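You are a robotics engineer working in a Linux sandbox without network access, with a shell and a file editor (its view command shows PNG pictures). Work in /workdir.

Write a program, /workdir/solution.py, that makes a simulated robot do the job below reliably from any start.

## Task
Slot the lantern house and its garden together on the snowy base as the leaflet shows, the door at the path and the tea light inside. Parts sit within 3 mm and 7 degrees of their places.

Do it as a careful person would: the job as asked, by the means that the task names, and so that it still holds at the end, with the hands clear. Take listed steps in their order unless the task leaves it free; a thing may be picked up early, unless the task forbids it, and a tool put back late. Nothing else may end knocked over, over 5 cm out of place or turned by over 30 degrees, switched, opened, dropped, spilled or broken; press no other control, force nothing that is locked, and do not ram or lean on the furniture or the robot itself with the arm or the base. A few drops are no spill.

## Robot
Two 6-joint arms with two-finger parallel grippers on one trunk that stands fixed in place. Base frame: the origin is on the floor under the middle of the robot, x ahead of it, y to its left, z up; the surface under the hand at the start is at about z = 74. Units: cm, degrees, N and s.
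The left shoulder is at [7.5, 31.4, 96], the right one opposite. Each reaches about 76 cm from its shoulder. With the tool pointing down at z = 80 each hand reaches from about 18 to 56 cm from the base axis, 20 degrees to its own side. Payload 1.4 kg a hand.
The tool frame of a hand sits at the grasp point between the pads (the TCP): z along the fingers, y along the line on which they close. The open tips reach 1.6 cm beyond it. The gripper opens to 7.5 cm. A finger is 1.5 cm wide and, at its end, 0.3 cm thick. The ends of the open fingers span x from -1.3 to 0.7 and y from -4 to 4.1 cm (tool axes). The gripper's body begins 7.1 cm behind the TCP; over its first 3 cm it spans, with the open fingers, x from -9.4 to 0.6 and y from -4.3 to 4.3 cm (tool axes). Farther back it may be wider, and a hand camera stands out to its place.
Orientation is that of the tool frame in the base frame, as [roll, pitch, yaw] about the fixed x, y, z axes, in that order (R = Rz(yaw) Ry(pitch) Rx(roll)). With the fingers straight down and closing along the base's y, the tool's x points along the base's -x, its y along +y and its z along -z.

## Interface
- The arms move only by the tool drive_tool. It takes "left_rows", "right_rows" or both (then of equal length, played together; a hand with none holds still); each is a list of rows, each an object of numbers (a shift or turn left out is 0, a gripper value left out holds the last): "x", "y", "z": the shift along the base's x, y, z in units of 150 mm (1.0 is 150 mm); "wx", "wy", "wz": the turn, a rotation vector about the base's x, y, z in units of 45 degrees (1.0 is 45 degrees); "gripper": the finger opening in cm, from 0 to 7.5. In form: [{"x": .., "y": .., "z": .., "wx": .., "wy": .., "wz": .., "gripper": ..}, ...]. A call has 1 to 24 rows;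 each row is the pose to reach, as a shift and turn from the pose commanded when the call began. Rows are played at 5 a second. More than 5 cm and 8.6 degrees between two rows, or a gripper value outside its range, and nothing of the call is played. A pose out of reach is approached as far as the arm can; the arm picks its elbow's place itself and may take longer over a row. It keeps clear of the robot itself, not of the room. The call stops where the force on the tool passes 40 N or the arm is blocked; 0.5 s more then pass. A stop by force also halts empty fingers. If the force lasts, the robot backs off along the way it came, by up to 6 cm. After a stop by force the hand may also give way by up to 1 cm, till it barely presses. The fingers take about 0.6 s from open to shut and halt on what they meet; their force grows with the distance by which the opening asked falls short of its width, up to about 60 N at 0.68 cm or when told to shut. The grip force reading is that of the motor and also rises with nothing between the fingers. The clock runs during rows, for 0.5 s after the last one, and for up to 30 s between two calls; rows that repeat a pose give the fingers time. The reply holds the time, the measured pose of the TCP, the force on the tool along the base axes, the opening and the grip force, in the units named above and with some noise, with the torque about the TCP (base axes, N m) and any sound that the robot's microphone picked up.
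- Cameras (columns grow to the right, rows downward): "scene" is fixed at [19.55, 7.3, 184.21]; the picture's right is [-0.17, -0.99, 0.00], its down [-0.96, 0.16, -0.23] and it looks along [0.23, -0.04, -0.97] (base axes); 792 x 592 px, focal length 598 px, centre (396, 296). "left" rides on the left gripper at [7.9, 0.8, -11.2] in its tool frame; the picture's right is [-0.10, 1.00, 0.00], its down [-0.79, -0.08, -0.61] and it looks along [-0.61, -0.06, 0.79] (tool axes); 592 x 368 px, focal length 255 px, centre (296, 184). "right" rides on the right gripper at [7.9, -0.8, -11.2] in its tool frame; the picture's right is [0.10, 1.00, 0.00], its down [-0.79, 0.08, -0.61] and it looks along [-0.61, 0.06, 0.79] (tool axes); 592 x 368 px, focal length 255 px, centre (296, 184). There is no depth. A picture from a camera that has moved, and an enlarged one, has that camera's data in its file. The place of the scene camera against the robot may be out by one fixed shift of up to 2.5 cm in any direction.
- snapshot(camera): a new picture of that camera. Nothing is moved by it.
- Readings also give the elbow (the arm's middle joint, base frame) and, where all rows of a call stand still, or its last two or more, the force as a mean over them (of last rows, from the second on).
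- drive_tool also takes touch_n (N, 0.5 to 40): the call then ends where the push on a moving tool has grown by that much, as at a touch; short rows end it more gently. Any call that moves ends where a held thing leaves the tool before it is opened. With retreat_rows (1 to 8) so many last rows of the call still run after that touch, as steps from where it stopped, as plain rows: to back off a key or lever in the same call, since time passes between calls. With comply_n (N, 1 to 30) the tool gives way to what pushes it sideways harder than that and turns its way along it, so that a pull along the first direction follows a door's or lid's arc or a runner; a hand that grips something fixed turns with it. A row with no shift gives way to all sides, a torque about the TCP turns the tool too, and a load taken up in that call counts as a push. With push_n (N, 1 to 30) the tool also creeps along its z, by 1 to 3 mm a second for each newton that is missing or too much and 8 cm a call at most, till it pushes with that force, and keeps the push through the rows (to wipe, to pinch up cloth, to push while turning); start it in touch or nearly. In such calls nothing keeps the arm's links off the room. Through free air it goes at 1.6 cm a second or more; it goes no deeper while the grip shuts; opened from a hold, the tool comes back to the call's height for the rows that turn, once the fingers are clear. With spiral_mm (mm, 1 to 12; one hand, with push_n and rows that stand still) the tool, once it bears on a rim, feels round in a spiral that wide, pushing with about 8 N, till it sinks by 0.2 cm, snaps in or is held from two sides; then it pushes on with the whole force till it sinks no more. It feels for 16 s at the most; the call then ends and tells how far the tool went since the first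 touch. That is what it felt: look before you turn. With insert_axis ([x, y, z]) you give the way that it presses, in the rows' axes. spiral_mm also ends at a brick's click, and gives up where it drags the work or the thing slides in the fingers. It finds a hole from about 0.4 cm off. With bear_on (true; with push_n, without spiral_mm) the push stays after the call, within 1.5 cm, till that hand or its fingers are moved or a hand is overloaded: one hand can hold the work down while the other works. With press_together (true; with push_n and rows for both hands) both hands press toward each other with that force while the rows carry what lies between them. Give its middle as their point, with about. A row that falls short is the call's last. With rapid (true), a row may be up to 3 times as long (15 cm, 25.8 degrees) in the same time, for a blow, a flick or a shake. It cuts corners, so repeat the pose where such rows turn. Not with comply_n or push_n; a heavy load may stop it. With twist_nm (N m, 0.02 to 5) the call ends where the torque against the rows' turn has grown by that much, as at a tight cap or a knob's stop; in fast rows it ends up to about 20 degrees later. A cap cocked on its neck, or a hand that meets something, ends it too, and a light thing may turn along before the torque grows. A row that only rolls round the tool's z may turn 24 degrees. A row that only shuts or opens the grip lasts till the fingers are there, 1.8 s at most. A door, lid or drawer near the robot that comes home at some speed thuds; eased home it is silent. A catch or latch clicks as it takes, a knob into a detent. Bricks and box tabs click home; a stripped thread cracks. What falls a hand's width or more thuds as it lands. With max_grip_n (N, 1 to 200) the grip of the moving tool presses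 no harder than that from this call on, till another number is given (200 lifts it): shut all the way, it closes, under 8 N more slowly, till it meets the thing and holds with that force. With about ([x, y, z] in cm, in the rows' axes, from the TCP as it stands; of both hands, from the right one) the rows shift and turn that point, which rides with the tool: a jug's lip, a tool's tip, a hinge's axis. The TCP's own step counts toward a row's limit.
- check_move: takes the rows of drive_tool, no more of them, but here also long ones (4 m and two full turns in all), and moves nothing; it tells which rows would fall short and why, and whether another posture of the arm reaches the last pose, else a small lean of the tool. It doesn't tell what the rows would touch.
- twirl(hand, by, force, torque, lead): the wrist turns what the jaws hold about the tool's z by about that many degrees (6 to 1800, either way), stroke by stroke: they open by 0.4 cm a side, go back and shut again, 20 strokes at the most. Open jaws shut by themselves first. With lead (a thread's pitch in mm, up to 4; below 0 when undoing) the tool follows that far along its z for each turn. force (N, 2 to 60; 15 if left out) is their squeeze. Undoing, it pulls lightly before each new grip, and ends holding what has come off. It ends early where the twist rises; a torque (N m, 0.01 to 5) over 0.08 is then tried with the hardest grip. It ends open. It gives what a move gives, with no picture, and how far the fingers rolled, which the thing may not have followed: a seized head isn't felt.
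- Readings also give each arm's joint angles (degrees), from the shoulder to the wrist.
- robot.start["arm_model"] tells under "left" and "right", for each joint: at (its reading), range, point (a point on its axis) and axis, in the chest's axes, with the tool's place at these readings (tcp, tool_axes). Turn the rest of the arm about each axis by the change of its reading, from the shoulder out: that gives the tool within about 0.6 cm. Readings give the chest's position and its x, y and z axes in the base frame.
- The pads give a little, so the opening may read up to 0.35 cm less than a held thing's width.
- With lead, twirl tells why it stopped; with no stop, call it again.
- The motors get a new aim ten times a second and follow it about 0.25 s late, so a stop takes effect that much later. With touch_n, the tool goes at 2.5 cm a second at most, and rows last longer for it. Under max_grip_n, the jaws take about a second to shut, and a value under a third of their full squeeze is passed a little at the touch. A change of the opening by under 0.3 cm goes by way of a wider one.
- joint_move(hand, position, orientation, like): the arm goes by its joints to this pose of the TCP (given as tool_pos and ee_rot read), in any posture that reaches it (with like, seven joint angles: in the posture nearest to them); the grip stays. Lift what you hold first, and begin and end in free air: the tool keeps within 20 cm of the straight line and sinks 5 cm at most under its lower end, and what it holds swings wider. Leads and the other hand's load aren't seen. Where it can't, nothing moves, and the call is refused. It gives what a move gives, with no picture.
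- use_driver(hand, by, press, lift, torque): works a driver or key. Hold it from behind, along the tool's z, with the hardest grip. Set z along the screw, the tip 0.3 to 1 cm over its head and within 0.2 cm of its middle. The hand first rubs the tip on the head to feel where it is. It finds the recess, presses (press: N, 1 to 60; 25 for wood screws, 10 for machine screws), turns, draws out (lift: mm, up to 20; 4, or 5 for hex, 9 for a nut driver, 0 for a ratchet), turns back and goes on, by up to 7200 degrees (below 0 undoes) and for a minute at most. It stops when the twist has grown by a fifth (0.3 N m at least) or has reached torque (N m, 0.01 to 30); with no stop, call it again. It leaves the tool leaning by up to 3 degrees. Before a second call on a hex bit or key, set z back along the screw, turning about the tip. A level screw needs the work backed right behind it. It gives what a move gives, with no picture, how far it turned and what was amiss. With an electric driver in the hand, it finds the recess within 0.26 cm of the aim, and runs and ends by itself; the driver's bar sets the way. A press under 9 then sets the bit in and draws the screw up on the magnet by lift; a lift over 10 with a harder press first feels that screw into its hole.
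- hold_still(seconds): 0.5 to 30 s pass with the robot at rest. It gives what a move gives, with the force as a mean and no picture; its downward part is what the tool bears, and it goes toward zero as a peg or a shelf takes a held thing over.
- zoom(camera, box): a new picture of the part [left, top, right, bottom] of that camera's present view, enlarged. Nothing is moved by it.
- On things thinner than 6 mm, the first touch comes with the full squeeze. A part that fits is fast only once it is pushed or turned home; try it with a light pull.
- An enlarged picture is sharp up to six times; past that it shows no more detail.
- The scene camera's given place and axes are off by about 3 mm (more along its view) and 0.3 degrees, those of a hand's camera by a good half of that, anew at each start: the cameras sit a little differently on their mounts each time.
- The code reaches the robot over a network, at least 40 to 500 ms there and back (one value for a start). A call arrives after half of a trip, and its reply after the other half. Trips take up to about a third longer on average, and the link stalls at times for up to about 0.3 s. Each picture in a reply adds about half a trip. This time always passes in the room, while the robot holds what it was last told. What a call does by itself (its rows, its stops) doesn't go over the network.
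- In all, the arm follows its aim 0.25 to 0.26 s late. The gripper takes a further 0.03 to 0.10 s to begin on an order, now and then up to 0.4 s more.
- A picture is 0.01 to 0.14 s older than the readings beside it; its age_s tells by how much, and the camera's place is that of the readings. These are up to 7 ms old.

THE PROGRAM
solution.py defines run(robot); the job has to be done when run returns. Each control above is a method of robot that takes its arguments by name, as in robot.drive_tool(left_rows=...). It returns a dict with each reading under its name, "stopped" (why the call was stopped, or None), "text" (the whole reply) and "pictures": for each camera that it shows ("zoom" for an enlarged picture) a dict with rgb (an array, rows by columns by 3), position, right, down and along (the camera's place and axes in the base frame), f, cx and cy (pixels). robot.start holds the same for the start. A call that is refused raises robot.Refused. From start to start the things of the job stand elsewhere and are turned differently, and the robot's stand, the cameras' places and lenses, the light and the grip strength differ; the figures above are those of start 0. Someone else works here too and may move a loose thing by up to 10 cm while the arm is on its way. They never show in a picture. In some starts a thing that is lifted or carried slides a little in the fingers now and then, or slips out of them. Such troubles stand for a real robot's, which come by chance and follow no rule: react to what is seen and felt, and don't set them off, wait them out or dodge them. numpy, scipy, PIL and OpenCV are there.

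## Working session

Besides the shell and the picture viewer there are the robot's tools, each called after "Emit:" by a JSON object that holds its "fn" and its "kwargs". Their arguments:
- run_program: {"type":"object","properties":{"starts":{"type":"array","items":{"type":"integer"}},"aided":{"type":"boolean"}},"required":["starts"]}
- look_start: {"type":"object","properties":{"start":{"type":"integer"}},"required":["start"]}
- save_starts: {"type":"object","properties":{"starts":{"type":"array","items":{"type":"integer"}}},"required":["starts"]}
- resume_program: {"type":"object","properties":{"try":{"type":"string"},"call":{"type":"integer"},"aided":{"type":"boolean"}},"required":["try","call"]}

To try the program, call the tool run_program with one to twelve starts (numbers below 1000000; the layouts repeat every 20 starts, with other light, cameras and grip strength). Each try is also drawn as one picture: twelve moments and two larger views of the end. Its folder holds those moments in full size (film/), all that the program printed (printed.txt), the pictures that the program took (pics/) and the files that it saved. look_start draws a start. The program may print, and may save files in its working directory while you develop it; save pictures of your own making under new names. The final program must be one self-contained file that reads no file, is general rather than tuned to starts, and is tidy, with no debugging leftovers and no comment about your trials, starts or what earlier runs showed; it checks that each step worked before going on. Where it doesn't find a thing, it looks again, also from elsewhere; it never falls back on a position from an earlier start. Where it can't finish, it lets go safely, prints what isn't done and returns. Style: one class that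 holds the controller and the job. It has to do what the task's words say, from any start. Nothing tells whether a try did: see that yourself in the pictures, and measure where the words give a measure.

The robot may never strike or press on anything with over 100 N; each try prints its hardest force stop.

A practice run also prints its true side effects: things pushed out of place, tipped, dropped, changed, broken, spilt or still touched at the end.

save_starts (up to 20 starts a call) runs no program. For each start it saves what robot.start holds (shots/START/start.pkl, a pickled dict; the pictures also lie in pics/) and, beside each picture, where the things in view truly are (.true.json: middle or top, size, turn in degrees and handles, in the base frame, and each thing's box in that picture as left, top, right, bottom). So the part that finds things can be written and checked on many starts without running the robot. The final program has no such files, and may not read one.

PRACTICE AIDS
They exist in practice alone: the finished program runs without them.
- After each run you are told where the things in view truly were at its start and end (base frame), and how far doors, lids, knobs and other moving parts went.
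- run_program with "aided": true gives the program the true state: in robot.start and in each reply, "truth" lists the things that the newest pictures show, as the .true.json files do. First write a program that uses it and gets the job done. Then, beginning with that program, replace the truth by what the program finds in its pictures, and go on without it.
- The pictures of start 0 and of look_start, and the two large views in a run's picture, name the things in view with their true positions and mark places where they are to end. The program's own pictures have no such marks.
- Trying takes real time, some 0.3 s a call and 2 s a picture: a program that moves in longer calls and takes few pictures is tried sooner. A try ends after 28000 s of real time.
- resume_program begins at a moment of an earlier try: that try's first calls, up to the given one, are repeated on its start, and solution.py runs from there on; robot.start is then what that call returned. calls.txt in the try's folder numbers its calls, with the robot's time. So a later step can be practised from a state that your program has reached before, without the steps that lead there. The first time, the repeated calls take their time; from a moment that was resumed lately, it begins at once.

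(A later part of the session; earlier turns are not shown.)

```bash
cd /workdir && sed -n 330,520p src/e_control.py; cat src/g_run.py
```

```text
        return view

    def look_harder(self, views, item):
        """Tries whether the item fits better a little way off."""
        best = (evidence(item) + 0.15 * item.amount, item.pose, item.share, item.amount)
        start = item.pose
        for factor in (3, 7):
            item.pose = start
            search(views[-1], self.things(), [item], self.freedom_of(item, factor), 1000)
            refine(views, self.things(), [item], [self.freedom_of(item, 2)])
            if item.share > (MISFITS if self.holder(item) else FITS):
                best = max(best, (evidence(item), item.pose, item.share, item.amount), key=lambda fit: fit[0])
        _, item.pose, item.share, item.amount = best

    def check(self, arm, loose, points):
        """A close look that must find the first of the loose things in place."""
        if self.look(arm, loose, points) is None:
            raise InterruptedError(f'the {arm.hand} camera did not find its bearings')
        if loose and missing(loose[0]) and not self.holder(loose[0]):
            lose(loose[0])
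            raise InterruptedError(f'the {loose[0].name} is not where it was')

    def vantage(self, arm, item, pose):
        """The hand pose from which the camera best sees the face of the item at this pose."""
        points, busy = apply(pose, item.shape.skin[::4]), self.other(arm)
        spots = apply(self.trunk.pose, WATCH_POSTS * (1, SIDE[arm.hand], 1))
        wrist = apply(inv(self.trunk.pose) @ busy.tool.pose, [(0, 0, 0), (-4, 0, -20), (8, 0, -12)])
        aside = SIDE[arm.hand] * (apply(inv(self.trunk.pose), spots)[:, None, 1] - wrist[:, 1])
        spots = spots[aside.min(1) > min(16, aside.min(1).max() - 1)]
        ways = points.mean(0) - spots
        headings = np.degrees(np.arctan2(ways[:, 1], ways[:, 0]))[:, None] + np.repeat([-30, -15, 0, 15, 30], 5)
        posts = hand_pose(*spots.T[..., None], headings, np.tile([0, 10, 20, 32, 45], 5))
        seen = apply(inv(posts @ arm.camera.pose), points.mean(0)[None])[..., 0, :]
        off_centre = norm((seen[..., :2] / seen[..., 2:] - (0, -0.38)) / (0.8, 0.25), axis=-1)
        costs = self.reach_cost(arm, posts, 0) / 20 + off_centre ** 4 / 20
        screens, best = [each for each in self.obstacles(arm) if each is not item], []
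        for post, cost in zip(posts[np.arange(len(posts)), costs.argmin(1)], costs.min(1)):
            view = Record(camera=thing('camera', pose=post @ arm.camera.pose), f=1.0, centre=np.zeros(2), screens=[])
            way = points.mean(0) - view.camera.pose[:3, 3]
            free = cast(view, screens, project(view, points))[0] > apply(inv(view.camera.pose), points)[:, 2] - 0.3
            facing = min(abs(way @ pose[:3, 1]) / norm(way), 0.6) if item.flat or item.twin == 180 else 0.6
            best.append((free.mean() * facing - norm(way) / 300 - cost, post))
        return max(best, key=lambda trial: trial[0])[1]

    def watch(self, arm, item, pose):
        """Brings this hand to where it sees the item at this pose."""
        self.travel(arm, self.vantage(arm, item, pose), alone=False)
        self.clear_view(arm)

    def clear_view(self, arm):
        if not arm.load and arm.gap < 7:
            self.set_fingers(arm, 7.5)

    def on_table(self, points):
        before_leaflet = apply(inv(self.leaflet.pose), points)
        return inside(points, TABLE) & ((before_leaflet[:, 0] < 0.5) | (abs(before_leaflet[:, 1]) > 21))

    def over_base(self, points):
        return (abs(apply(inv(world(self.base)), points)[:, :2]) < self.base.shape.high[:2]).all(1) & self.base.known

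    def on_sight_line(self, view, item, spot, rest):
        """The item in a rest and in all its turns, on the base or the ground, where the camera sees it at the spot."""
        pixel, lain = project(view, spot[None]), resting(item.shape, rest)
        height = apply(lain, [item.shape.centre])[0, 2]
        floor = BASE_HEIGHT if self.over_base(on_level(view, pixel, BASE_HEIGHT + height))[0] else ground(spot)
        return list(planar(*on_level(view, pixel, floor + height)[0, :2], floor, np.array(item.turns)) @ lain)

    def find_again(self, arm, view, item):
        """Tries whether a lost thing is where it was, in its rack or in its seat."""
        last = item.pose
        seats = [(each.seats[0], self.frames[each.on]) for each in STEPS if each.name == item.name]
        for item.pose, item.parent in [(last, None)] + [(item.rack, None)] * item.flat + seats:
            item.known = True
            if present(item) and inside(project(view, [middle(item)])[0], np.outer((0, 1), view.size), 15):
                if self.look(arm, [item], corners_of(item)) and item.share > FOUND and item.amount > 45:
                    return
        item.pose, item.parent, item.known = last, None, False

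    def detect(self, arm, view, item):
        """Searches the present view for a thing whose place is not known."""
        others, last, thorough = self.things(), item.pose, item.seen or len(item.turns) == 1
        spots, areas = sightings(view, others, item, [each for each in others if not among(each, self.landmarks())])
        nearness = 1 / (1 + item.seen * (norm(spots - middle(item), axis=1) / 12) ** 2)
        spots = spots[np.argsort(-areas * nearness)]
        for spot in spots[self.on_table(spots)][:3]:
            views = [view]
            if item is not self.base:
                views.append(self.close_up(arm, view, spot + 0.8 * max(item.shape.size) * AROUND))
            for rests, rise, rock in [(item.rests, 0.2, item.rock), (item.rests + item.tumbles, 0.6, 12)][:1 + thorough]:
                poses = [pose for rest in rests for pose in self.on_sight_line(view, item, spot, rest)]
                recognise(views, others + [item], item, poses, rise, rock * (item is not self.base))
                if item.share > FOUND and item.amount > 45:
                    item.known = item.seen = True
                    return
        item.pose = last

    def level_base(self):
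        self.base.pose = planar(*self.base.pose[:2, 3], BASE_HEIGHT, yaw_of(self.base.pose))

    def review(self, step):
        """Judges whether the part was last seen in its place; if so, it rides on what carries it from now on."""
        item, on = self.parts[step.name], self.frames[step.on]
        pose, centre = inv(world(on)) @ world(item), [item.shape.centre]
        offset = norm(apply(step.seats, centre)[:, 0] - apply(pose, centre), axis=1)
        angle = apart(step.seats, pose)[1] if len(item.turns) > 1 else tilt_of(pose)
        fits = (offset < min(step.tolerance + 0.04 * max(item.placings - 1, 0), 0.42)) & (angle < 6.5)
        item.pose, item.parent = (pose, on) if fits.any() else (world(item), None)
        if missing(item):
            lose(item)

    def take_stock(self, arm, view):
        """Gives up things that are no longer where they were, and searches the view for those that aren't known."""
        for item in self.parts.values():
            walled_in = item.name == 'tea light' and item.parent
            if present(item) and item.share < MISFITS and item.amount > 12 and not (walled_in or self.holder(item)):
                if self.look(arm, [item], corners_of(item)) and missing(item):
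                    lose(item)
        for item in self.parts.values():
            if not item.known:
                if item.seen:
                    self.find_again(arm, view, item)
                if not item.known:
                    self.detect(arm, view, item)
                if item.known and item is self.base:
                    self.level_base()
                    self.base_placed = False
                elif item.known and self.base.known:
                    self.review(STEP_OF[item.name])
            if item.known and unsure(item) and item.amount > 12:
                compare_twin(self.close_up(arm, view, corners_of(item)), self.things(), item)

    def find_leaflet(self, view):
        search(view, self.things(), [self.leaflet], freedom(self.leaflet, [1.5, 4, 0, 0, 0, 7]), 2000)
        refine([view], self.things(), [self.leaflet], [freedom(self.leaflet, [1, 1, 0, 0, 0, 2])])
        if evidence(self.leaflet) < 8 or abs(self.leaflet.pose[0, 3] - LEAFLET_PLACE[0, 3]) > 5:
            self.leaflet.pose = LEAFLET_PLACE

    def outlooks(self):
        """Arms with poses to look from: toward where things were lost, and then over the whole table."""
        for item in self.parts.values():
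            side = np.sign((inv(self.trunk.pose) @ world(item))[1, 3])
            for arm in sorted(self.arms, key=lambda each: -side * SIDE[each.hand]):
                if item.seen and not item.known:
                    self.park(self.other(arm))
                    yield arm, self.vantage(arm, item, lying(item, middle(item), 0, item.rests[0]))
        for place in OUTLOOKS:
            for arm in self.arms:
                aside = RANDOM.uniform(-1, 1, 5) * (3, 5, 1, 12, 4) * self.base_placed
                yield arm, self.true_pose(arm, self.own_side(arm, place + aside))

    def survey(self, least=2):
        """Looks over the table from at least so many places, and on till every part has been found."""
        for count, (arm, pose) in enumerate(self.outlooks(), 1):
            self.travel(arm, pose)
            self.clear_view(arm)
            view = self.look(arm, self.loose_things())
            if view is None:
                self.doubt[:3, :3] += np.diag([2.0, 2.0, 3.0]) ** 2
                continue
            if self.leaflet.pose is LEAFLET_PLACE:
                self.find_leaflet(view)
            self.take_stock(arm, view)
            if count >= least and all(item.known and not unsure(item) for item in self.parts.values()):
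                return

    def get_ready(self):
        """Spreads the arms, and finds how the cameras sit."""
        for arm in self.arms:
            self.swing(arm, np.r_[self.own_side(arm, PARK)[0], inverse(arm.hand, arm.command)[1:]])
        for arm in self.arms:
            self.swing(arm, self.own_side(arm, AGAINST_WALL))
            self.fit_camera(arm)


def run(robot):
    builder = Builder(robot)
    try:
        builder.build()
    except (InterruptedError, robot.Refused) as trouble:
        print(f'Stopping: {trouble}')
    builder.finish()
    undone = [each.name for each in builder.undone()]
    print('Not in place: ' + ', '.join(undone) if undone else 'The lantern house and its garden are built.')
```

```bash
cd /workdir && cat src/f_handling.py
```

```text
    # ---- planning

    def reach_cost(self, arm, poses, rise):
        """What it costs to reach these poses and to rise from them, by the joints' limits and the hand's tilt."""
        joints = self.joints_for(arm, np.stack([poses, raised(poses, rise)]))
        margin, stretch = joint_margin(joints).min(0), np.maximum(44 - joints[..., 2].min(0), 0) / 2
        tilt = ((180 - tilt_of(poses)) / 42) ** 2 * np.where(poses[..., 2, 0] > 0, 2, 1)
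        return np.where(margin > 3, 10 / np.maximum(margin, 3) + stretch + tilt, NO_WAY)

    def reach_costs(self, poses, rise):
        return np.array([self.reach_cost(arm, poses, rise) for arm in self.arms])

    def surroundings(self, item):
        return [other for other in self.landmarks() + [self.leaflet, self.trunk] if other is not item]

    def room_cost(self, poses, opening, others):
        """What it costs to have an open hand at these poses, by how near it comes to the others."""
        gap = self.room(self.hand_bodies(self.arms[0], poses, opening), others)
        return np.where(gap > 0.1, 2 * np.maximum(1 - gap, 0) ** 2, NO_WAY)

    def with_room(self, item, costs, poses, openings, enough=40):
        """Adds the cost of the room to each arm's costs, from the cheapest on till enough are possible."""
        least, room = costs.min(0).ravel(), np.full(costs[0].size, NO_WAY)
        poses, openings = poses.reshape(-1, 4, 4), np.broadcast_to(openings, costs[0].shape).ravel()
        rank = least.reshape(-1, costs.shape[-1]).argsort(0).argsort(0).ravel()
        order = np.argsort(least + 2 * rank)[:min((least < NO_WAY).sum(), 800)]
        for first in range(0, len(order), 80):
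            some = order[first:first + 80]
            room[some] = self.room_cost(poses[some], openings[some], self.surroundings(item))
            if (room < NO_WAY).sum() >= enough:
                break
        return costs + room.reshape(costs[0].shape)

    def holds_at(self, item, grasps, pose):
        """The grasps, with what each costs each arm where the item lies at this pose."""
        picks = pose @ grasps.pose
        return grasps, self.with_room(item, grasps.cost + self.reach_costs(picks, 3), picks, grasps.opening, 200)

    def holds_now(self, item, grasps):
        holder = self.holder(item)
        if holder is None:
            return self.holds_at(item, grasps, world(item))
        return (np.rec.array([(inv(item.pose), holder.width, holder.width + LET_GO, 0, False)], GRASP),
                np.array([[0.0 if arm is holder else NO_WAY] for arm in self.arms]))

    def seat_costs(self, step, grasps, costs, enough=40):
        """The step's goals, and the cost of reaching them for each arm, goal and grasp."""
        goals = world(self.frames[step.on]) @ step.seats
        puts = goals[:, None] @ grasps.pose
        costs = costs[..., None, :] + self.reach_costs(puts, step.entry + 1.5)
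        return goals, self.with_room(self.parts[step.name], costs, puts, grasps.width + LET_GO, enough)

    def onward_costs(self, step, grasps):
        """What the step costs each arm once it holds the part with each of the grasps."""
        return self.seat_costs(step, grasps, grasps.cost, 200)[1].min(1)

    def plan(self, step, holds):
        """The cheapest way to do the step with one of these holds; it costs NO_WAY or more if there is none."""
        goals, costs = self.seat_costs(step, *holds)
        hand, goal, grasp = np.unravel_index(costs.argmin(), costs.shape)
        return Record(cost=costs.min(), step=step, arm=self.arms[hand], grasp=holds[0][grasp], goal=goals[goal])

    def free_spots(self, item, keep_clear=NO_POINTS):
        """Level places on the board or the table with room round them, the handiest first."""
        spots = np.mgrid[-27:16:3, -45:40:3, :1].reshape(3, -1).T.astype(float)
        radius = norm(np.sort(item.shape.size)[1:]) / 2
        taken = np.vstack([apply(world(other), other.shape.skin) for other in self.found() if other is not item]
                          + [RACK_POINTS, keep_clear])
        room = KDTree(taken[:, :2]).query(spots[:, :2])[0] - radius
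        level = abs((abs(spots[:, :2]) - BOARD_HALF).max(1)) > radius
        ahead = apply(inv(self.trunk.pose), spots)
        good = (room > 1.5) & level & ~self.over_base(spots) & (ahead[:, 0] > 21 + radius)
        good &= inside(spots, SAFE_GROUND, radius) & self.on_table(spots)
        order = np.argsort(norm(ahead[:, :2] - (34, 0), axis=1) / 6 - np.minimum(room, 5))
        return spots[order[good[order]], :2]

    def cheapest_at(self, poses, grasps, costs):
        """For each pose of an item, the least cost of reaching it with one of the grasps that the costs allow."""
        totals = [np.full(len(poses), NO_WAY)]
        for arm, own in zip(self.arms, costs):
            for grasp in cheapest(own, 60):
                hands = poses @ grasps.pose[grasp]
                sunk = lowest(self.hand_bodies(arm, hands, grasps.opening[grasp])) < ground(poses[:, :3, 3])
                totals.append(own[grasp] + self.reach_cost(arm, hands, 3) + NO_WAY * sunk)
        return np.min(totals, 0)

    def plan_halt(self, item, holds, onward=None, keep_clear=NO_POINTS):
        """A way to set the item down in its rack or at a free spot, from which the onward step can be done."""
        if item.flat:
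            return self.plan(step(item.name, item.rack, ALONG, 0.8, on='board'), holds)
        leans = not item.parent and apart(world(item), settled(item))[1] > 12
        poses = np.array([lying(item, spot, yaw, rest) for spot in self.free_spots(item, keep_clear)[:60:2]
                          for rest in item.rests + [item.pose] * int(leans) for yaw in range(0, 360, 30)]).reshape(-1, 4, 4)
        costs, best = self.cheapest_at(poses, *holds), Record(cost=NO_WAY)
        if onward:
            costs += self.cheapest_at(poses, item.grasps, self.onward_costs(onward, item.grasps))
        for count, index in enumerate(cheapest(costs, 300)):
            if costs[index] + count / 20 >= best.cost:
                break
            way = self.plan(step(item.name, poses[index], [0], 0.2, on='board'), holds)
            if onward and way.cost < best.cost:
                way.cost += self.plan(onward, self.holds_at(item, item.grasps, way.goal)).cost
            best = cheaper(best, way)
        return best

    def plan_halts(self, item, holds):
        """A way to stand the item upright at a free spot, or to a halt from which that can be done."""
        places = [lying(item, spot, 0, item.rests[0]) for spot in self.free_spots(item)[:40:4]]
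        if not places:
            return Record(cost=NO_WAY)
        stand = step(item.name, np.array(places), ALL_ROUND[::2], 0.2, on='board')
        way = self.plan(stand, holds) if tilt_of(world(item)) > 45 else Record(cost=NO_WAY)
        return way if way.cost < NO_WAY else self.plan_halt(item, holds, stand)

    def meeting_cost(self, arm, poses):
        """What it costs to have the hand here and to back off; the camera should have the board in view."""
        costs = np.maximum(self.reach_cost(arm, poses, 0), self.reach_cost(arm, poses @ shift(z=-6), 0))
        return costs + 6 * np.maximum((poses @ arm.camera.pose)[..., 2, 2] + 0.7, 0)

    def plan_handover(self, item, holds, takes, onward):
        """A way to pass the item to the other hand, for which each of the takes has these onward costs."""
        places = apply(self.trunk.pose, RANDOM.uniform(*MEETING_PLACE, (2500, 3)))
        turns = Rotation.from_quat(RANDOM.normal(size=(len(places), 4))).as_rotvec(degrees=True)
        poses, best = from_vector(np.c_[places, turns]) @ shift(*-item.shape.centre), Record(cost=NO_WAY)
        others, backs = self.surroundings(item), shift(z=np.array([0, -2.5, -6]))
        poses = poses[self.room([(item.shape, poses)], others) > 2.5]
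        for giver, giving, taking in zip(self.arms, holds[1], onward[::-1]):
            some = cheapest(taking, 60)
            if not len(some) or giving.min() >= NO_WAY:
                continue
            taking, some = taking[some] + self.meeting_cost(self.other(giver), poses[:, None] @ takes.pose[some]), takes[some]
            for index in cheapest(giving, 12):
                give = holds[0][index]
                costs = taking + giving[index] + self.meeting_cost(giver, poses @ give.pose)[:, None]
                costs += self.passing_cost(give, some)
                for pose, take in zip(*np.unravel_index(cheapest(costs.ravel(), 20), costs.shape)):
                    hands = poses[pose] @ np.concatenate([give.pose @ backs, some.pose[take] @ backs])
                    if costs[pose, take] < best.cost and self.room(self.hand_bodies(giver, hands, 7.5), others).min() > 1.5:
                        best = Record(cost=costs[pose, take], step=None, arm=giver, grasp=give, goal=poses[pose], take=some[take])
        return best

    def passing_cost(self, give, takes):
        """What it costs to bring one hand to each of the takes while the other holds on, and to take that one away."""
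        aloft, arm, gaps = shift(z=100), self.arms[0], []
        for out, back in ((0, 0), (0, 2.5), (0, 6), (2.5, 0)):
            giver = [thing('hand', *body) for body in self.hand_bodies(arm, aloft @ give.pose @ shift(z=-out), give.width + 0.5)]
            gaps.append(self.room(self.hand_bodies(arm, aloft @ takes.pose @ shift(z=-back), takes.width + WIDE), giver))
        gap = np.min(gaps, 0)
        return np.where(gap > 0.3, 3 * np.maximum(1.5 - gap, 0) ** 2, NO_WAY)

    def plan_route(self, goal):
        """The way to do a step, or else the first leg of a way round, by halts or by the other hand."""
        item = self.parts[goal.name]
        for grasps in (item.grasps, item.all_grasps):
            holds = self.holds_now(item, grasps)
            way = self.plan(goal, holds)
            if not item.flat and way.cost > 8:
                way = cheaper(way, self.plan_halt(item, holds, goal))
            if not item.flat and way.cost >= NO_WAY:
                way = self.plan_halts(item, holds)
            if way.cost < NO_WAY:
                return way
        way = self.plan_handover(item, holds, item.grasps, self.onward_costs(goal, item.grasps))
        if way.cost >= NO_WAY:
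            spare = item.all_grasps[~item.all_grasps.low]
            way = self.plan_handover(item, holds, spare, spare.cost + RANDOM.uniform(0, 4, (2, len(spare))))
        return way

    def rehearse(self, pose):
        """The cost of the whole building with the base at this pose, and the things that it would shut in."""
        before, total, shut_in = [(item, item.pose, item.parent) for item in self.parts.values()], 0, []
        self.base.pose = pose
        for each in STEPS:
            item = self.parts[each.name]
            holds = self.holds_now(item, item.grasps)
            cost = self.plan(each, holds).cost
            if cost > 8 and not item.flat:
                shut_in += [item] * bool(holds[1].min() >= NO_WAY)
                cost = min(cost, self.onward_costs(each, item.grasps).min() + 4)
            total += min(cost, 30)
            item.pose, item.parent = each.seats[0], self.frames[each.on]
        for item, pose, parent in before:
            item.pose, item.parent = pose, parent
        return total, shut_in

    def base_costs(self, poses):
        """How hard the building is to reach with the base at each of these poses."""
        total = np.zeros(len(poses))
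        for each in STEPS[1:]:
            item, costs = self.parts[each.name], []
            seats = (poses if each.on == 'base' else poses @ ROOF_SEAT)[:, None] @ each.seats
            for arm in self.arms:
                picks = item.grasps.cost + (self.reach_cost(arm, item.pose @ item.grasps.pose, 3) if item.flat else 0)
                some = np.argsort(picks)[:10]
                puts = self.reach_cost(arm, seats[:, :, None] @ item.grasps.pose[some], each.entry + 1.5)
                costs.append((puts + picks[some]).min((1, 2)))
            total += np.minimum(np.min(costs, 0), 30)
        return total

    def sweeps(self, path, points):
        """Whether the base comes too near to the points along this path."""
        gaps = (abs(apply(inv(path), points)[..., :2]) - self.base.shape.high[:2]).max(2).min(1)
        return gaps.min() < min(1.0, gaps[0] - 0.05) or gaps[-1] < 1.0

    def plan_asides(self, items, path):
        """Ways to move the items clear of the base along this path."""
        swept = np.vstack([apply(path, self.base.shape.skin * grow).reshape(-1, 3) for grow in (1, (1.25, 1.35, 1))])
        return [self.plan_halt(item, self.holds_now(item, item.all_grasps), keep_clear=swept) for item in items]

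    def plan_base(self):
        """Where the base is best built on, how to carry it there, and how to move things out of the way first."""
        grid = np.mgrid[-8:5:2, -6:5:2, 0:360:15].reshape(3, -1)
        goals = planar(grid[0], grid[1], BASE_HEIGHT, grid[2])
        slots = apply(goals, [(x, y, 0) for x, y, _ in SLOTS.values()])
        ahead = apply(inv(self.trunk.pose) @ goals, self.base.shape.corners)[..., 0].min(1)
        goals = goals[(abs(slots[..., 0]).max(1) < BOARD_HALF[0] - 1) & (ahead > 22)]
        distance, angle = apart(self.base.pose, goals)
        efforts, (limit, shut_in), trials = 2 + distance / 15 + angle / 120, self.rehearse(self.base.pose), 0
        best, grasps = Record(arm=None, path=self.base.pose[None], asides=[], shut_in=shut_in), self.base.grasps
        fixed = np.vstack([RACK_POINTS] + [corners_of(item) for item in self.found() if in_rack(item)])
        for guess, effort, goal in sorted(zip(self.base_costs(goals) + efforts, efforts, goals), key=lambda trial: trial[0]):
            if guess >= limit or trials >= (8 if limit < 40 else 20):
                break
            path = between(self.base.pose, goal, np.linspace(0, 1, 13))
            if self.sweeps(path, fixed):
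                continue
            blocking = [item for item in self.loose_things() if item is not self.base and self.sweeps(path, corners_of(item))]
            reach = (grasps.cost + self.reach_costs(path[:, None] @ grasps.pose, 3).max(1)) / 2 + 3 * len(blocking) + effort
            if guess + reach.min() - effort >= limit:
                continue
            (cost, shut_in), trials = self.rehearse(goal), trials + 1
            for hand, index in zip(*np.unravel_index(cheapest(reach.ravel(), 20), reach.shape)):
                hands, others = path @ grasps.pose[index], self.surroundings(self.base)
                if cost + reach[hand, index] < limit and self.room_cost(hands, grasps.opening[index], others).max() < NO_WAY:
                    asides = self.plan_asides(blocking, path)
                    if all(aside.cost < NO_WAY for aside in asides):
                        limit = cost + reach[hand, index]
                        best = Record(arm=self.arms[hand], grasp=grasps[index], path=path, asides=asides, shut_in=shut_in)
                    break
        best.asides += [aside for aside in self.plan_asides(best.shut_in, best.path) if aside.cost < NO_WAY]
        return best

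    # ---- handling

    def settle(self, arm, goal):
        """Makes up for the hand's miss of a pose. It arrives from above, so the joints rub as in the descent to come."""
        start = self.aim(arm)
        aim = tidy(goal @ inv(arm.tool.pose) @ start)
        way = [between(start, raised(aim, 0.7), row_shares(start, raised(aim, 0.7), 1.0, 3)), raised(aim, [0.7, 0.35, 0])]
        self.play(arm, self.within_limits(arm, np.concatenate(way)))

    def feel_to(self, arm, goal, step=0.4):
        """Shifts the hand to the goal's place unless it touches something. Returns the distance left."""
        for _ in range(3):
            before = arm.tool.pose[:3, 3]
            stopped = self.move(arm, shift(*(goal[:3, 3] - before)) @ self.aim(arm), step, touch_n=TOUCH)
            left, moved = norm(arm.tool.pose[:3, 3] - [goal[:3, 3], before], axis=1)
            if left < 0.15 or stopped and moved < 0.15:
                break
        return left

    def touch_down(self, arm, depth):
        self.move(arm, raised(self.aim(arm), -depth), 0.2, touch_n=TOUCH)

    def rise(self, arm, height):
        self.move(arm, raised(self.aim(arm), height), 0.6)

    def grip(self, arm, item, grasp):
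        """Brings the open fingers round the item, which may be in the other hand, and closes them on it."""
        giver, pick = self.holder(item), world(item) @ grasp.pose
        up = np.array([0, 0, 1]) - pick[2, 1] * pick[:3, 1]
        back = -pick[:3, 2] if giver or norm(up) < 0.7 else up / norm(up)
        height = ((corners_of(item) - apply(pick, [(0, 0, FINGERTIP)])) @ back).max() + 0.8
        opening, firmness = grasp.width + WIDE if giver else grasp.opening, FULL_FORCE if item is self.base else GRIP_FORCE

        def over(distance):
            return shift(*back * distance) @ world(item) @ grasp.pose

        self.travel(arm, over(height + 5), alone=not giver)
        self.set_fingers(arm, opening)
        self.check(arm, [item], corners_of(item))
        self.travel(arm, over(height + 1), alone=not giver)
        self.move(arm, over(height))
        for _ in range(4):
            self.check(arm, [item], corners_of(item) if item is not self.base else apply(over(0), 3 * AROUND))
            miss = to_vector(inv(over(height)) @ arm.tool.pose)
            if abs(miss[1]) < 0.07 and norm(miss[:3]) < 0.2 and norm(miss[3:]) < 1.2:
                break
            self.settle(arm, over(height))
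        if self.feel_to(arm, over(0)) < 0.35:
            if grasp.low:
                self.touch_down(arm, 0.5)
            self.look(arm, [item], apply(over(0), 3 * AROUND))
            self.set_fingers(arm, 0, firmness)
            if max(grasp.width - 0.45, 0.1) < arm.gap < grasp.width + 0.2:
                pads = shift(z=1.2)
                slide = to_vector(inv(arm.tool.pose @ pads) @ over(0) @ pads) * [1, 0, 1, 0, 1, 0]
                item.pose, item.parent = tidy(pads @ from_vector(slide) @ inv(pads) @ inv(grasp.pose)), arm.tool
                arm.load, arm.width, arm.origin = item, grasp.width, arm.tool.pose
                return
            self.set_fingers(arm, opening)
        self.move(arm, over(height))
        item.lead = 0.0
        raise InterruptedError(f'the fingers missed the {item.name}')

    def take(self, arm, item, grasp):
        lift = 1.0 + (STEP_OF[item.name].entry if self.over_base(middle(item)[None])[0] else 1.0)
        self.grip(arm, item, grasp)
        if self.feel_to(arm, raised(arm.tool.pose, lift), 0.3) > 0.6:
            self.let_go(arm, None)
            raise InterruptedError(f'the {item.name} did not come free')

    def let_go(self, arm, parent):
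        item, arm.load = arm.load, None
        item.parent, item.pose = parent, tidy(inv(world(parent)) @ world(item) if parent else world(item))
        self.set_fingers(arm, arm.width + LET_GO)
        self.rise(arm, max(corners_of(item)[:, 2].max() + 1.2 - apply(arm.tool.pose, [(0, 0, FINGERTIP)])[0, 2], 1.0))

    def hand_over(self, way):
        giver, taker, item = way.arm, self.other(way.arm), way.arm.load
        self.travel(giver, way.goal @ inv(item.pose))
        self.check(giver, [item], corners_of(item))
        self.grip(taker, item, way.take)
        giver.load = None
        self.set_fingers(giver, giver.width + LET_GO)
        self.move(giver, self.aim(giver) @ shift(z=-6), 0.6)
        self.park(giver)

    def put(self, way):
        """Lines the held part up over its seat, lowers it home and lets it go."""
        arm, item, step, on = way.arm, way.arm.load, way.step, self.frames[way.step.on]
        seat, height, watcher = inv(world(on)) @ way.goal, step.entry + 0.45, self.other(arm)
        names = () if on is self.board else dict.fromkeys(('base', step.on, *step.supports))
        supports = [self.parts[name] for name in names]

        def over(level, offset=(0, 0)):
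            return raised(world(on) @ seat @ shift(*offset), level) @ inv(item.pose)

        def scene():
            return np.vstack([corners_of(item), apply(world(on) @ seat, item.shape.corners)])

        self.travel(arm, over(height + 6))
        self.check(arm, supports + [item], scene())
        self.travel(arm, over(height + 1.5))
        self.watch(watcher, item, raised(world(on) @ seat, height / 2))
        for offset in FUMBLES:
            self.move(arm, over(height + 0.5))
            for _ in range(5):
                self.check(arm, supports, scene())
                self.look(watcher, [item], scene())
                miss = to_vector(inv(over(height, offset) @ item.pose) @ world(item))
                if norm(miss[:2]) < 0.06 and abs(miss[2]) < 0.2 and norm(miss[3:]) < 1.0:
                    break
                self.settle(arm, over(height, offset))
            if self.feel_to(arm, over(0.25, offset)) < 0.2:
                self.feel_to(arm, over(-step.press, offset), 0.12)
            if arm.tool.pose[2, 3] - over(0)[2, 3] < 0.3:
                item.pose = inv(arm.tool.pose) @ world(on) @ seat
                self.let_go(arm, None if on is self.board else on)
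                if on is self.board and not in_rack(item):
                    item.pose = settled(item)
                self.look(arm, supports + [item], corners_of(item))
                self.look(watcher, [item], corners_of(item))
                return
            self.rise(arm, over(height)[2, 3] - arm.tool.pose[2, 3])
        raise InterruptedError(f'the {item.name} did not go in')

    def deliver(self, item, way):
        if not way.arm.load:
            self.take(way.arm, item, way.grasp)
        if way.step:
            self.put(way)
        else:
            self.hand_over(way)

    def carry_base(self, way):
        arm = way.arm
        self.grip(arm, self.base, way.grasp)
        start = world(self.base)
        self.rise(arm, 0.9)
        path = between(start, way.path[-1], row_shares(start, way.path[-1], 0.8, 3))
        self.play(arm, self.within_limits(arm, path @ inv(start) @ self.aim(arm)))
        self.touch_down(arm, 1.2)
        self.let_go(arm, None)
        self.level_base()
        self.rise(arm, 5)
        self.check(arm, [self.base], corners_of(self.base))

    def put_back(self, arm):
        """Lowers what the hand holds where it was taken, till it rests."""
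        self.travel(arm, raised(arm.origin, 3))
        self.touch_down(arm, lowest(self.moving_bodies(arm, arm.tool.pose[None]))[0] - TABLE_Z)
        self.let_go(arm, None)

    # ---- the job

    def undone(self):
        return [each for each in STEPS if self.parts[each.name].parent is not self.frames[each.on]]

    def place_base(self):
        """Moves one thing out of the base's way, or the base to where both hands can work on it, if that is needed."""
        way = self.plan_base()
        if way.asides:
            self.deliver(self.parts[way.asides[0].step.name], way.asides[0])
        elif way.arm:
            self.carry_base(way)
        else:
            self.base_placed = True

    def advance(self):
        """One leg of the work: with what a hand holds, or else with the base, or else with the next part."""
        held, undone = [STEP_OF[arm.load.name] for arm in self.arms if arm.load], self.undone()
        step, placing = (held + undone)[0], not (self.base_placed or held) and len(undone) == len(STEPS)
        item = self.parts[step.name]
        for needed in self.parts.values() if placing else (self.base, self.frames[step.on], item):
            if not needed.known:
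                raise InterruptedError(f'the {needed.name} was not found')
        if placing:
            self.place_base()
            return
        way = self.plan_route(step) if step is undone[0] else self.plan_halt(item, self.holds_now(item, item.grasps))
        if way.cost >= NO_WAY:
            if not self.holder(item):
                lose(item)
            raise InterruptedError(f'no hand can bring the {item.name} to its place')
        self.deliver(item, way)
        if way.step is step:
            item.placings += 1
            for each in STEPS:
                if each.name in (step.name, step.on):
                    self.review(each)

    def build(self):
        """Does the steps in their order. After any trouble, and at the end, it looks round before it goes on."""
        self.get_ready()
        tries, outlooks = Counter(), 4
        while outlooks or self.undone():
            tries[len(self.undone())] += 1
            if max(tries.values()) > PATIENCE:
                raise InterruptedError('there was no headway')
            try:
                if outlooks:
                    self.survey(outlooks)
                    outlooks = 0
                else:
                    self.advance()
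                    outlooks = 0 if self.undone() else 4
            except InterruptedError as trouble:
                print(f'{trouble}; looking round')
                outlooks = max(outlooks, 2)

    def finish(self):
        """Sets down what a hand still holds, and takes both hands clear."""
        for arm in sorted(self.arms, key=lambda each: not each.load):
            try:
                if arm.load:
                    self.put_back(arm)
                self.park(arm)
            except (InterruptedError, self.robot.Refused) as trouble:
                print(trouble)
```

```bash
cd /workdir && cat dev/hooks.py dev/run_drop.py dev/lost.py dev/lost.sh dev/off.py dev/v.py dev/ed.py dev/make.sh; ls dev runs
```

```text
# ---- dev hooks
import time, pickle, json, os, traceback
np.set_printoptions(precision=2,suppress=True,linewidth=220)
TRUTH={}
class Tap:
    def __init__(s,r): s.r=r; s.start=r.start; s.Refused=r.Refused; s.n=0; s.pics=0; s.note(r.start)
    def note(s,rep):
        if rep.get('truth'):
            seen={}
            for t in rep['truth']: seen.setdefault(t['name'],[]).append(t)
            TRUTH.update(seen)
        if 'clock' in rep: s.clock=rep['clock']
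    def __getattr__(s,k):
        f=getattr(s.r,k)
        def g(**kw):
            rep=f(**kw); s.n+=1; s.pics+=k in('snapshot','zoom'); s.note(rep)
            if k=='drive_tool':
                extra=[l for l in rep['text'].split('\n') if l.strip() and not l.startswith(('left_','right_','chest','clock')) and 'joints allow' not in l]
                if extra: log('   !',' | '.join(extra).replace('; the commanded pose is now the measured one','')[:150])
            return rep
        return g
LOG=open('log.txt','w'); T0=time.time(); TAP=None
import builtins
def log(*a): builtins.print('%4.0f c%d'%(time.time()-T0,TAP.n if TAP else 0),*a,file=LOG,flush=True)
def overlay(view,things,wanted,k=1,spacing=5):
    s=edge_samples(view,things,wanted,spacing)
    im=cv2.resize(np.clip(view.rgb,0,255).astype(np.uint8),None,fx=k,fy=k,interpolation=cv2.INTER_CUBIC)
    if len(s.owner):
        off,mer=edge_peaks(view,s,4); good=((mer>0.25)&(abs(off)<1+np.hypot(.7,.012*view.f/s.depth)[:,None])).any(1)
        for p,g in zip(s.pixels,good): cv2.circle(im,tuple(int(v) for v in np.round((p*k-0.5)*16)),14,(0,255,0) if g else (255,0,255),-1,cv2.LINE_AA,4)
    return im
def dump(b,views,tag,extra=()):
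    th=b.things()+[e for e in extra if not e.known]; want=[t for t in th if t is not b.trunk and 'hand' not in t.name]
    im=np.hstack([overlay(v,th,want,1.5) for v in views])
    cv2.imwrite('o%03d_%s.jpg'%(TAP.n,tag.replace(' ','_')),im[...,::-1],[1,88])
def state(b,views,tag):
    d={k:v for k,v in vars(b).items() if k not in('robot','reply')}; d['reply']={k:v for k,v in b.reply.items() if k not in('pictures',)}
    vs=[Record(camera=v.camera,f=v.f,centre=v.centre,rgb=v.rgb.astype(np.uint8)) for v in views]
    import gzip; pickle.dump((d,vs,dict(TRUTH)),gzip.open('s%03d_%s.pk'%(TAP.n,tag.replace(' ','_')),'wb',1))
def pack(b):
    nm=lambda p:None if p is None else p.name
    return dict(placed=getattr(b,'base_placed',None),errors=b.errors.copy(),doubt=b.doubt.copy(),leaflet=(b.leaflet.pose,b.leaflet.share,b.leaflet.amount),
        arms=[dict(skew=a.skew,command=a.command,read=a.read,mount=a.mount,cam=a.camera.pose,load=nm(a.load),origin=getattr(a,'origin',None),width=a.width,parked=a.parked) for a in b.arms],
        parts={n:dict(pose=i.pose,parent=nm(i.parent),known=i.known,seen=getattr(i,'seen',i.known or i.flat),lead=i.lead,share=i.share,amount=i.amount) for n,i in b.parts.items()})
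def unpack(st,robot,reply):
    b=Builder.__new__(Builder)
    fake=Record(start=dict(reply,pictures={h:dict(position=[0,0,0],right=[1,0,0],down=[0,1,0],along=[0,0,1]) for h in SIDE}))
    Builder.__init__(b,fake); b.robot=robot; b.errors,b.doubt=st['errors'],st['doubt']; b.leaflet.pose,b.leaflet.share,b.leaflet.amount=st['leaflet']
    frames={**b.frames,**{a.tool.name:a.tool for a in b.arms},None:None}
    for a,d in zip(b.arms,st['arms']):
        a.command,a.read,a.mount,a.camera.pose,a.load,a.width,a.parked=d['command'],d['read'],d['mount'],d['cam'],frames[d['load']],d['width'],d['parked']
    for n,d in st['parts'].items():
        i=b.parts[n]; i.pose,i.parent,i.known,i.lead,i.share,i.amount=d['pose'],frames[d['parent']],d['known'],d['lead'],d['share'],d['amount']
        i.seen=d.get('seen',i.known or i.flat)
    b.base_placed=st['placed'] if st.get('placed') is not None else b.parts['tea light'].parent is not None
    for a,d in zip(b.arms,st['arms']): a.origin=d.get('origin'); a.skew=d.get('skew',np.eye(4))
    b.update_arms(); return b
def read_look(f):
    import gzip
    pre,reply,read,vs,tr,board=pickle.load(gzip.open(f)); d,hand,loose,points=pickle.loads(pre)
    if 'trunk' in d: d=pack(Record(**d))
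    return d,hand,loose,points,reply,read,vs,tr,board
def resume(robot,f):
    global TAP,B
    d,hand,loose,points,reply,read,vs,tr,board=read_look('/workdir/runs/'+f)
    TRUTH.update(tr); BOARD.update(board); TAP=Tap(robot); TAP.n=int(f[-6:-3])-len(vs); B=unpack(d,TAP,reply)
    arm=[a for a in B.arms if a.hand==hand][0]; B.look(arm,[B.parts[n] for n in loose],points); return B,arm
def shot(arm,tag,zoom=None):
    p=TAP.snapshot(camera=arm.hand)['pictures'][arm.hand]
    if zoom is not None: p=TAP.zoom(camera=arm.hand,box=zoom)['pictures']['zoom']
    cv2.imwrite('x%03d_%s.png'%(TAP.n,tag),np.asarray(p['rgb'])[...,::-1])
KEY={'base':'snowy base','tea light':'battery tea light','roof':'folded roof','fence':'picket fence','gable':'gable wall','tabbed half':'tabbed tree half','pointed half':'pointed tree half','leaflet':'lantern house leaflet'}
BOARD={}
def truth_frame(robot):
    tr=robot.start.get('truth')
    if not tr: return
    g=lambda n:[t for t in tr if n in t['name']]
    if g('door') and len(g('gable'))==2:
        d=np.array(g('door')[0]['centre'][:2]); m=np.mean([t['centre'][:2] for t in g('gable')],0); v=d-m; yaw=np.degrees(np.arctan2(v[1],v[0])-np.arctan2(40.6,-3))
        BOARD['pose']=planar(*(d+m)/2,74.9,yaw)@shift(10.5,-1.2); return
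    if not g('board'): return
    b=g('board')[0]; yaw=b['yaw']+90
    if g('door') and len(g('gable'))==2:
        v=np.array(g('door')[0]['centre'][:2])-np.mean([t['centre'][:2] for t in g('gable')],0); yaw=np.degrees(np.arctan2(v[1],v[0])-np.arctan2(40.6,-3))
    BOARD['pose']=planar(*b['centre'][:2],74.9,yaw)
def versus(item):
    if not BOARD: return ''
    n=item.name.replace('first ','').replace('second ',''); L=TRUTH.get(KEY.get(n,n),[])
    if not L: return 'no truth'
    c=middle(item); P=apply(inv(BOARD['pose']),[t['centre'] for t in L]); i=norm(P-c,axis=1).argmin(); t=L[i]
    return 'err %s yaw %.1f/%.1f tilt %.1f/%s'%(c-P[i],yaw_of(world(item)),wrap(t['yaw']-yaw_of(BOARD['pose'])),tilt_of(world(item)),t['tilt'])
def patch(name,after):
    f=getattr(Builder,name)
    def g(self,*a,**k):
        t=time.time(); r=f(self,*a,**k); after(self,r,time.time()-t,*a,**k); return r
    setattr(Builder,name,g)
_look=Builder.look; VIEWS=[]
patch('picture',lambda s,r,t,*a:VIEWS.__setitem__(slice(None),[r])); patch('close_up',lambda s,r,t,*a:VIEWS.append(r))
def look(self,arm,loose,points=None):
    t=time.time(); p=arm.tool.pose.copy(); before=[world(i) for i in loose]
    if SAVE: pre=pickle.dumps((pack(self),arm.hand,[i.name for i in loose],points))
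    r=_look(self,arm,loose,points)
    log('  look',arm.hand,r is not None,to_vector(inv(p)@arm.tool.pose),'board %.2f/%d'%(self.board.share,self.board.amount))
    for i,w in zip(loose,before):
        if i.amount>5: log('      ',i.name,'%.2f/%d'%(i.share,i.amount),to_vector(inv(w)@world(i)),versus(i))
    if SAVE:
        import gzip; pickle.dump((pre,{k:v for k,v in self.reply.items() if k!='pictures'},arm.read,[dict(f=v.f,cx=v.centre[0],cy=v.centre[1],rgb=cv2.imencode('.png',v.rgb.astype(np.uint8),[16,1])[1]) for v in VIEWS],dict(TRUTH),BOARD),gzip.open('l%03d.pk'%TAP.n,'wb',1))
    return r
Builder.look=look
_rec=recognise
def recognise(views,things,item,poses,rise,rock):
    t=time.time()
    _rec(views,things,item,poses,rise,rock); log('  recognise',item.name,len(poses),middle(item),'%.2f/%d'%(item.share,item.amount),versus(item),'%.1fs'%(time.time()-t))
_tw=compare_twin
def compare_twin(view,things,item):
    _tw(view,things,item); log('  twin',item.name,'lead %.0f %.2f/%d'%(item.lead,item.share,item.amount),versus(item))
patch('fit_camera',lambda s,r,t,arm:log('camera',arm.hand,to_vector(arm.camera.pose@inv(arm.mount)),np.array([f.share for f in arm.fingers])))
SAVE=True
import builtins
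def print(*a,**k):
    builtins.print(*a,**k)
    if LOG is not sys.stdout: log('NOTE',*a)
import sys
def before(name,first):
    f=getattr(Builder,name)
    def g(self,*a,**k): first(self,*a,**k); return f(self,*a,**k)
    setattr(Builder,name,g)
gv=lambda g:to_vector(g.pose@shift(z=FINGERTIP)@FINGERS_DOWN)
before('deliver',lambda s,item,w:log('STEP',item.name,w.step.on if w.step else 'HANDOVER',w.arm.hand,'%.1f'%w.cost,gv(w.grasp),'w %.1f'%w.grasp.width,*(() if w.step and w.step.on!='board' else (to_vector(w.goal),)),*(() if w.step else (gv(w.take),))))
before('carry_base',lambda s,w:log('STEP base',w.arm.hand,to_vector(w.path[0]),to_vector(w.path[-1])))
before('settle',lambda s,arm,goal:log('  hover',to_vector(inv(goal)@arm.tool.pose)))
before('survey',lambda s,*a:log('SURVEY',*a))
patch('feel_to',lambda s,r,t,arm,goal,*a:log('  feel left %.2f'%r,'F',s.reply[arm.hand+'_force']))
patch('set_fingers',lambda s,r,t,arm,o,*a:o==0 and log('  closed gap %.2f'%arm.gap))
patch('plan_route',lambda s,r,t,st:(t>5 or r.cost>=NO_WAY) and log('  route',st.name,'%.1f'%r.cost,'%.0fs'%t))
def _rv(s,r,t,st):
    it=s.parts[st.name]; d=to_vector(inv(world(s.frames[st.on])@st.seats)@world(it))
    log('  released',st.name,d[norm(d,axis=1).argmin()],'%.2f/%d'%(it.share,it.amount),'SITS' if it.parent else 'not seated')
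patch('review',_rv)
def _init(s,r,t,robot):
    global B; B=s
patch('__init__',_init)
_run=run
def run(robot):
    global TAP
    truth_frame(robot); TAP=Tap(robot)
    try: _run(TAP)
    except Exception: log(traceback.format_exc()); print('EXC')
    final(B)
def go_on(b,outlooks=0):
    b.get_ready=lambda:None
    if not outlooks:
        sv=b.survey
        def once(*a): b.survey=sv
        b.survey=once
    try: b.build()
    except InterruptedError as e: print('Stopping',e)
    b.finish(); print('undone',[e.name for e in b.undone()]); final(b)
def final(b):
    B0=TRUTH.get('snowy base')
    if not B0: return
    P=planar(*B0[0]['centre'][:2],B0[0]['centre'][2]+0.9,B0[0]['yaw'])
    for st in STEPS:
        it=b.parts[st.name]; n=st.name.replace('first ','').replace('second ',''); L=TRUTH.get(KEY.get(n,n),[])
        seat=(ROOF_SEAT if st.on=='roof' else np.eye(4))@st.seats[0]; c=apply(seat,[(it.shape.low+it.shape.high)/2])[0]
        if not L: continue
        Q=apply(inv(P),[t['centre'] for t in L])-c; i=norm(Q,axis=1).argmin()
        log('FINAL',st.name,Q[i],'yaw %.0f tilt %s'%(wrap(L[i]['yaw']-B0[0]['yaw']-yaw_of(seat)),L[i]['tilt']))
# ---- scratch: lets chosen parts go while they are carried, to practise the recovery
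DR=np.random.default_rng(); PLAN={}; ROWS={}
_call=Builder.call
def call(self,arm,rows,**o):
    it=arm.load
    if it is not None and it.name in PLAN and 'gripper' not in rows[0]:
        k=PLAN[it.name]-ROWS.get(it.name,0); ROWS[it.name]=ROWS.get(it.name,0)+len(rows)
        if k<len(rows):
            del PLAN[it.name]; k=max(k,0); rows=[dict(r) for r in rows[:k+1]]; rows[k]['gripper']=min(arm.width+1,7.5)
            goal=arm.command.copy(); r=rows[k]; goal[:3,3]+=np.array([r['x'],r['y'],r['z']])*15; goal[:3,:3]=Rotation.from_rotvec(np.array([r['wx'],r['wy'],r['wz']])*45,degrees=True).as_matrix()@goal[:3,:3]
            st=_call(self,arm,rows); arm.command=self.command_after(arm,goal,st or ''); _call(self,arm,[{'gripper':0.0}])
            log('DROP',it.name,'at',middle(it)); arm.load=None; lose(it); raise InterruptedError(f'the {it.name} slipped out of the fingers')
    return _call(self,arm,rows,**o)
Builder.call=call
PATIENCE=9
def run(robot):
    global TAP
    truth_frame(robot); TAP=Tap(robot); b=Builder(TAP)
    names=[s.name for s in STEPS]
    for n in DR.choice(names,4,replace=False): PLAN[str(n)]=int(DR.integers(10,48))
    log('NOTE plan',PLAN); first=True
    try:
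        while True:
            try: b.build(); break
            except InterruptedError as e:
                u=b.undone(); gone={u[0].name}
                for s in STEPS:
                    if s.on in gone or gone&set(s.supports): gone.add(s.name)
                log('NOTE GIVEUP',e,gone); print('GIVEUP',u[0].name)
                for a in b.arms:
                    if a.load: b.put_back(a)
                for s in [s for s in STEPS if s.name in gone]:
                    STEPS.remove(s)
                    if not b.parts[s.name].known: del b.parts[s.name]
                b.get_ready=lambda:None
                if not b.undone(): break
        b.finish()
    except Exception: log(traceback.format_exc()); print('EXC')
    print('undone',[e.name for e in b.undone()]); final(b)
import sys,re,glob,time; sys.path.insert(0,'/workdir')
from dev.raw2 import *
def cases(run):
    """(item name, [wide look files of the survey after each loss])"""
    L=open('/workdir/runs/%s/log.txt'%run).read().split('\n'); out=[]
    for i,l in enumerate(L):
        m=re.search(r'c(\d+) NOTE the (.*) slipped',l)
        if m:
            fs=[]
            for k in L[i+1:]:
                if 'STEP' in k or 'NOTE' in k: break
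                mm=re.search(r'c(\d+) +look',k)
                if mm:
                    f='runs/%s/l%03d.pk'%(run,int(mm[1]))
                    if read_look('/workdir/'+f)[3] is None: fs.append(f)
            out.append((m[2],fs))
    return out
def glance(f,name):
    b,arm,loose,points,views=loadl(f); it=b.parts[name]; it.known=False; it.parent=None
    b.picture=lambda a:views[0]; v=S._look(b,arm,[i for i in loose if i is not it],None)
    return b,arm,it,(frozen(v,[p for a in b.arms for p in [a.tool]+a.fingers]) if v else None)
def zooms(f,gl):
    run=f.split('/')[1]; c=int(re.findall(r'l(\d+)\.pk',f)[0]); calls={int(l.split()[0]):l.split()[-1] for l in open('/workdir/runs/%s/calls.txt'%run) if l[0].isdigit()}
    out=[]
    while calls.get(c+1) in('zoom','snapshot'):
        c+=1
        for p in glob.glob('/workdir/runs/%s/pics/%03d_zoom*.json'%(run,c)):
            d=json.load(open(p)); d['rgb']=cv2.imread(p[:-4]+'png')[...,::-1]; v=make_view(d,gl.camera); v.screens=gl.screens; out.append(v)
    return out
import json
if __name__=='__main__':
  S.LOG=open('/dev/null','w'); ims=[]
  for run in sys.argv[1:]:
    for name,fs in cases(run):
        G=[]
        for f in fs[:2]:
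            b,arm,it,g=glance(f,name)
            if g: G.append(g)
        if not G: continue
        hint=to_vector(it.pose); th=b.landmarks()+[b.leaflet]; t=time.time(); res=[]
        spots,areas=sightings(G[-1],th,it,[b.leaflet]); spots=spots[np.argsort(-areas)]; spots=spots[b.on_table(spots)][:2]
        for spot in spots:
            clues=[colour_clue(g,th,it.shape,spot) for g in G]; P=likely_poses(clues,it,spot); m,a=colour_merit(clues,it.shape,np.array(P))
            it.pose=P[0]; v0=versus(it); S._rec(G,th+[it],it,P,0.3,5); m2,a2=colour_merit(clues,it.shape,it.pose[None])
            print(run[-2:],fs[0][-6:-3],name,len(G),'m %.0f/%.0f'%(m[0],a[0]),v0[:30],'|| %.2f/%d m %.0f/%.0f'%(it.share,it.amount,m2[0],a2[0]),versus(it),'%.0fs'%(time.time()-t),flush=True)
        if not len(spots): print(run,name,'no spots')
export OMP_NUM_THREADS=1; cd /workdir; (python3 dev/lost.py 025_start72 025_start73 025_start75 > /tmp/a.txt 2>&1 & python3 dev/lost.py 025_start76 025_start78 025_start79 > /tmp/b.txt 2>&1; wait); cat /tmp/a.txt /tmp/b.txt | sed 's/  */ /g' | cut -c1-190 | tail -50
import sys,gzip,pickle,os; sys.path.insert(0,'/workdir'); os.chdir('/tmp')
import solution as S
from solution import *
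class Fake: n=0
S.TAP=Fake(); S.SAVE=False; S.LOG=sys.stdout
def load(f):
    d,vs,tr=pickle.load(gzip.open('/workdir/'+f)); b=Builder.__new__(Builder); vars(b).update(d); S.B=b; S.TRUTH.clear(); S.TRUTH.update(tr)
    views=[make_view(dict(rgb=v.rgb,f=v.f,cx=v.centre[0],cy=v.centre[1]),v.camera) for v in vs]
    return b,views
def armof(b,views): return [a for a in b.arms if a.camera is views[0].camera][0]
def loadl(f):
    """state before a look, plus its views"""
    d,hand,loose,points,reply,read,vs,tr,board=read_look('/workdir/'+f)
    b=unpack(d,None,reply); S.B=b; S.TRUTH.clear(); S.TRUTH.update(tr); S.BOARD.update(board)
    arm=[a for a in b.arms if a.hand==hand][0]; arm.read=read; b.update_arms()
    views=[make_view(dict(rgb=cv2.imdecode(v['rgb'],1),f=v['f'],cx=v['cx'],cy=v['cy']),arm.camera) for v in vs]
    return b,arm,[b.parts[n] for n in loose],points,views
def show(b,views,out,k=1.5,want=None):
    th=b.things(); want=want or [t for t in th if t is not b.trunk and 'hand' not in t.name]
    cv2.imwrite(out,np.hstack([overlay(v,th,want,k) for v in views])[...,::-1])
import sys; sys.path.insert(0,'/workdir')
from dev.off import *
ims=[]
for f in sys.argv[1:]:
    b,arm,loose,points,views=loadl(f)
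    it=iter(views); b.picture=lambda a:next(it); b.close_up=lambda *a:next(it)
    import time; t=time.time()
    S._look(b,arm,loose,points); print(f,[(i.name,round(i.share,2),to_vector(i.pose)) for i in loose],time.time()-t)
    th=b.things(); want=[t for t in th if t is not b.trunk and 'hand' not in t.name]
    ims.append(np.hstack([overlay(views[0],th,want,1.3)[:478,:769],cv2.resize(overlay(views[-1],th,want,1.3),(769,478))]))
cv2.imwrite('/tmp/m.png',np.vstack(ims)[...,::-1])
def edit(p,pairs):
    p='/workdir/src/'+p if '/' not in p else p
    s=open(p).read()
    for a,b in pairs:
        assert a in s,(p,a)
        s=s.replace(a,b,1)
    open(p,'w').write(s)
def block(p,a,b,new):
    p='/workdir/src/'+p if '/' not in p else p
    s=open(p).read(); i=s.index(a); j=s.index(b,i) if b else len(s)
    open(p,'w').write(s[:i]+new+s[j:])
#!/bin/bash
cd /workdir; cat src/[a-g]_*.py dev/hooks.py $1 > solution.py; python3 -m pyflakes solution.py 2>/dev/null | head; python3 -c "import ast;ast.parse(open('solution.py').read())"
dev:
__pycache__
base0.py
brief.sh
col.py
collect.py
ed.py
err7.py
err7b.py
f.sh
fing.py
fing2.py
fing3.py
fitarm.py
hooks.py
lost.py
lost.sh
make.sh
near.py
off.py
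outl.py
outl2.py
ov.py
pa.sh
plan_all.py
poses_023.pk
prof.py
pv.py
raw.py
raw2.py
reg7.py
reg_007_start15.pkl
reg_007_start22.pkl
reg_007_start44.pkl
reg_007_start7.pkl
run_drop.py
run_steps.py
run_survey.py
run_x.py
sim.py
step7.py
tall.py
tall2.py
tri.py
troof.py
troof2.py
tune.py
v.py
vis.py
why.py

runs:
002_start0
003_start16
004_start16
005_start16
006_start16
007_start15
007_start22
007_start44
007_start7
008_start0
008_start12
008_start3
008_start7
009_start0
009_start12
009_start14
009_start2
009_start3
009_start7
010_start10
010_start8
011_start10
011_start7
011_start8
012_start20
012_start21
012_start23
012_start24
012_start25
012_start26
012_start29
012_start31
012_start32
012_start34
012_start37
012_start38
013_start25
014_start25
015_start25
016_start29
017_start46
017_start57
018_start46
019_start46
020_start46
021_start46
022_start57
023_start60
023_start61
023_start62
023_start63
023_start64
023_start65
023_start66
023_start67
023_start68
023_start69
023_start70
023_start71
024_start63
025_start72
025_start73
025_start75
025_start76
025_start78
025_start79
```

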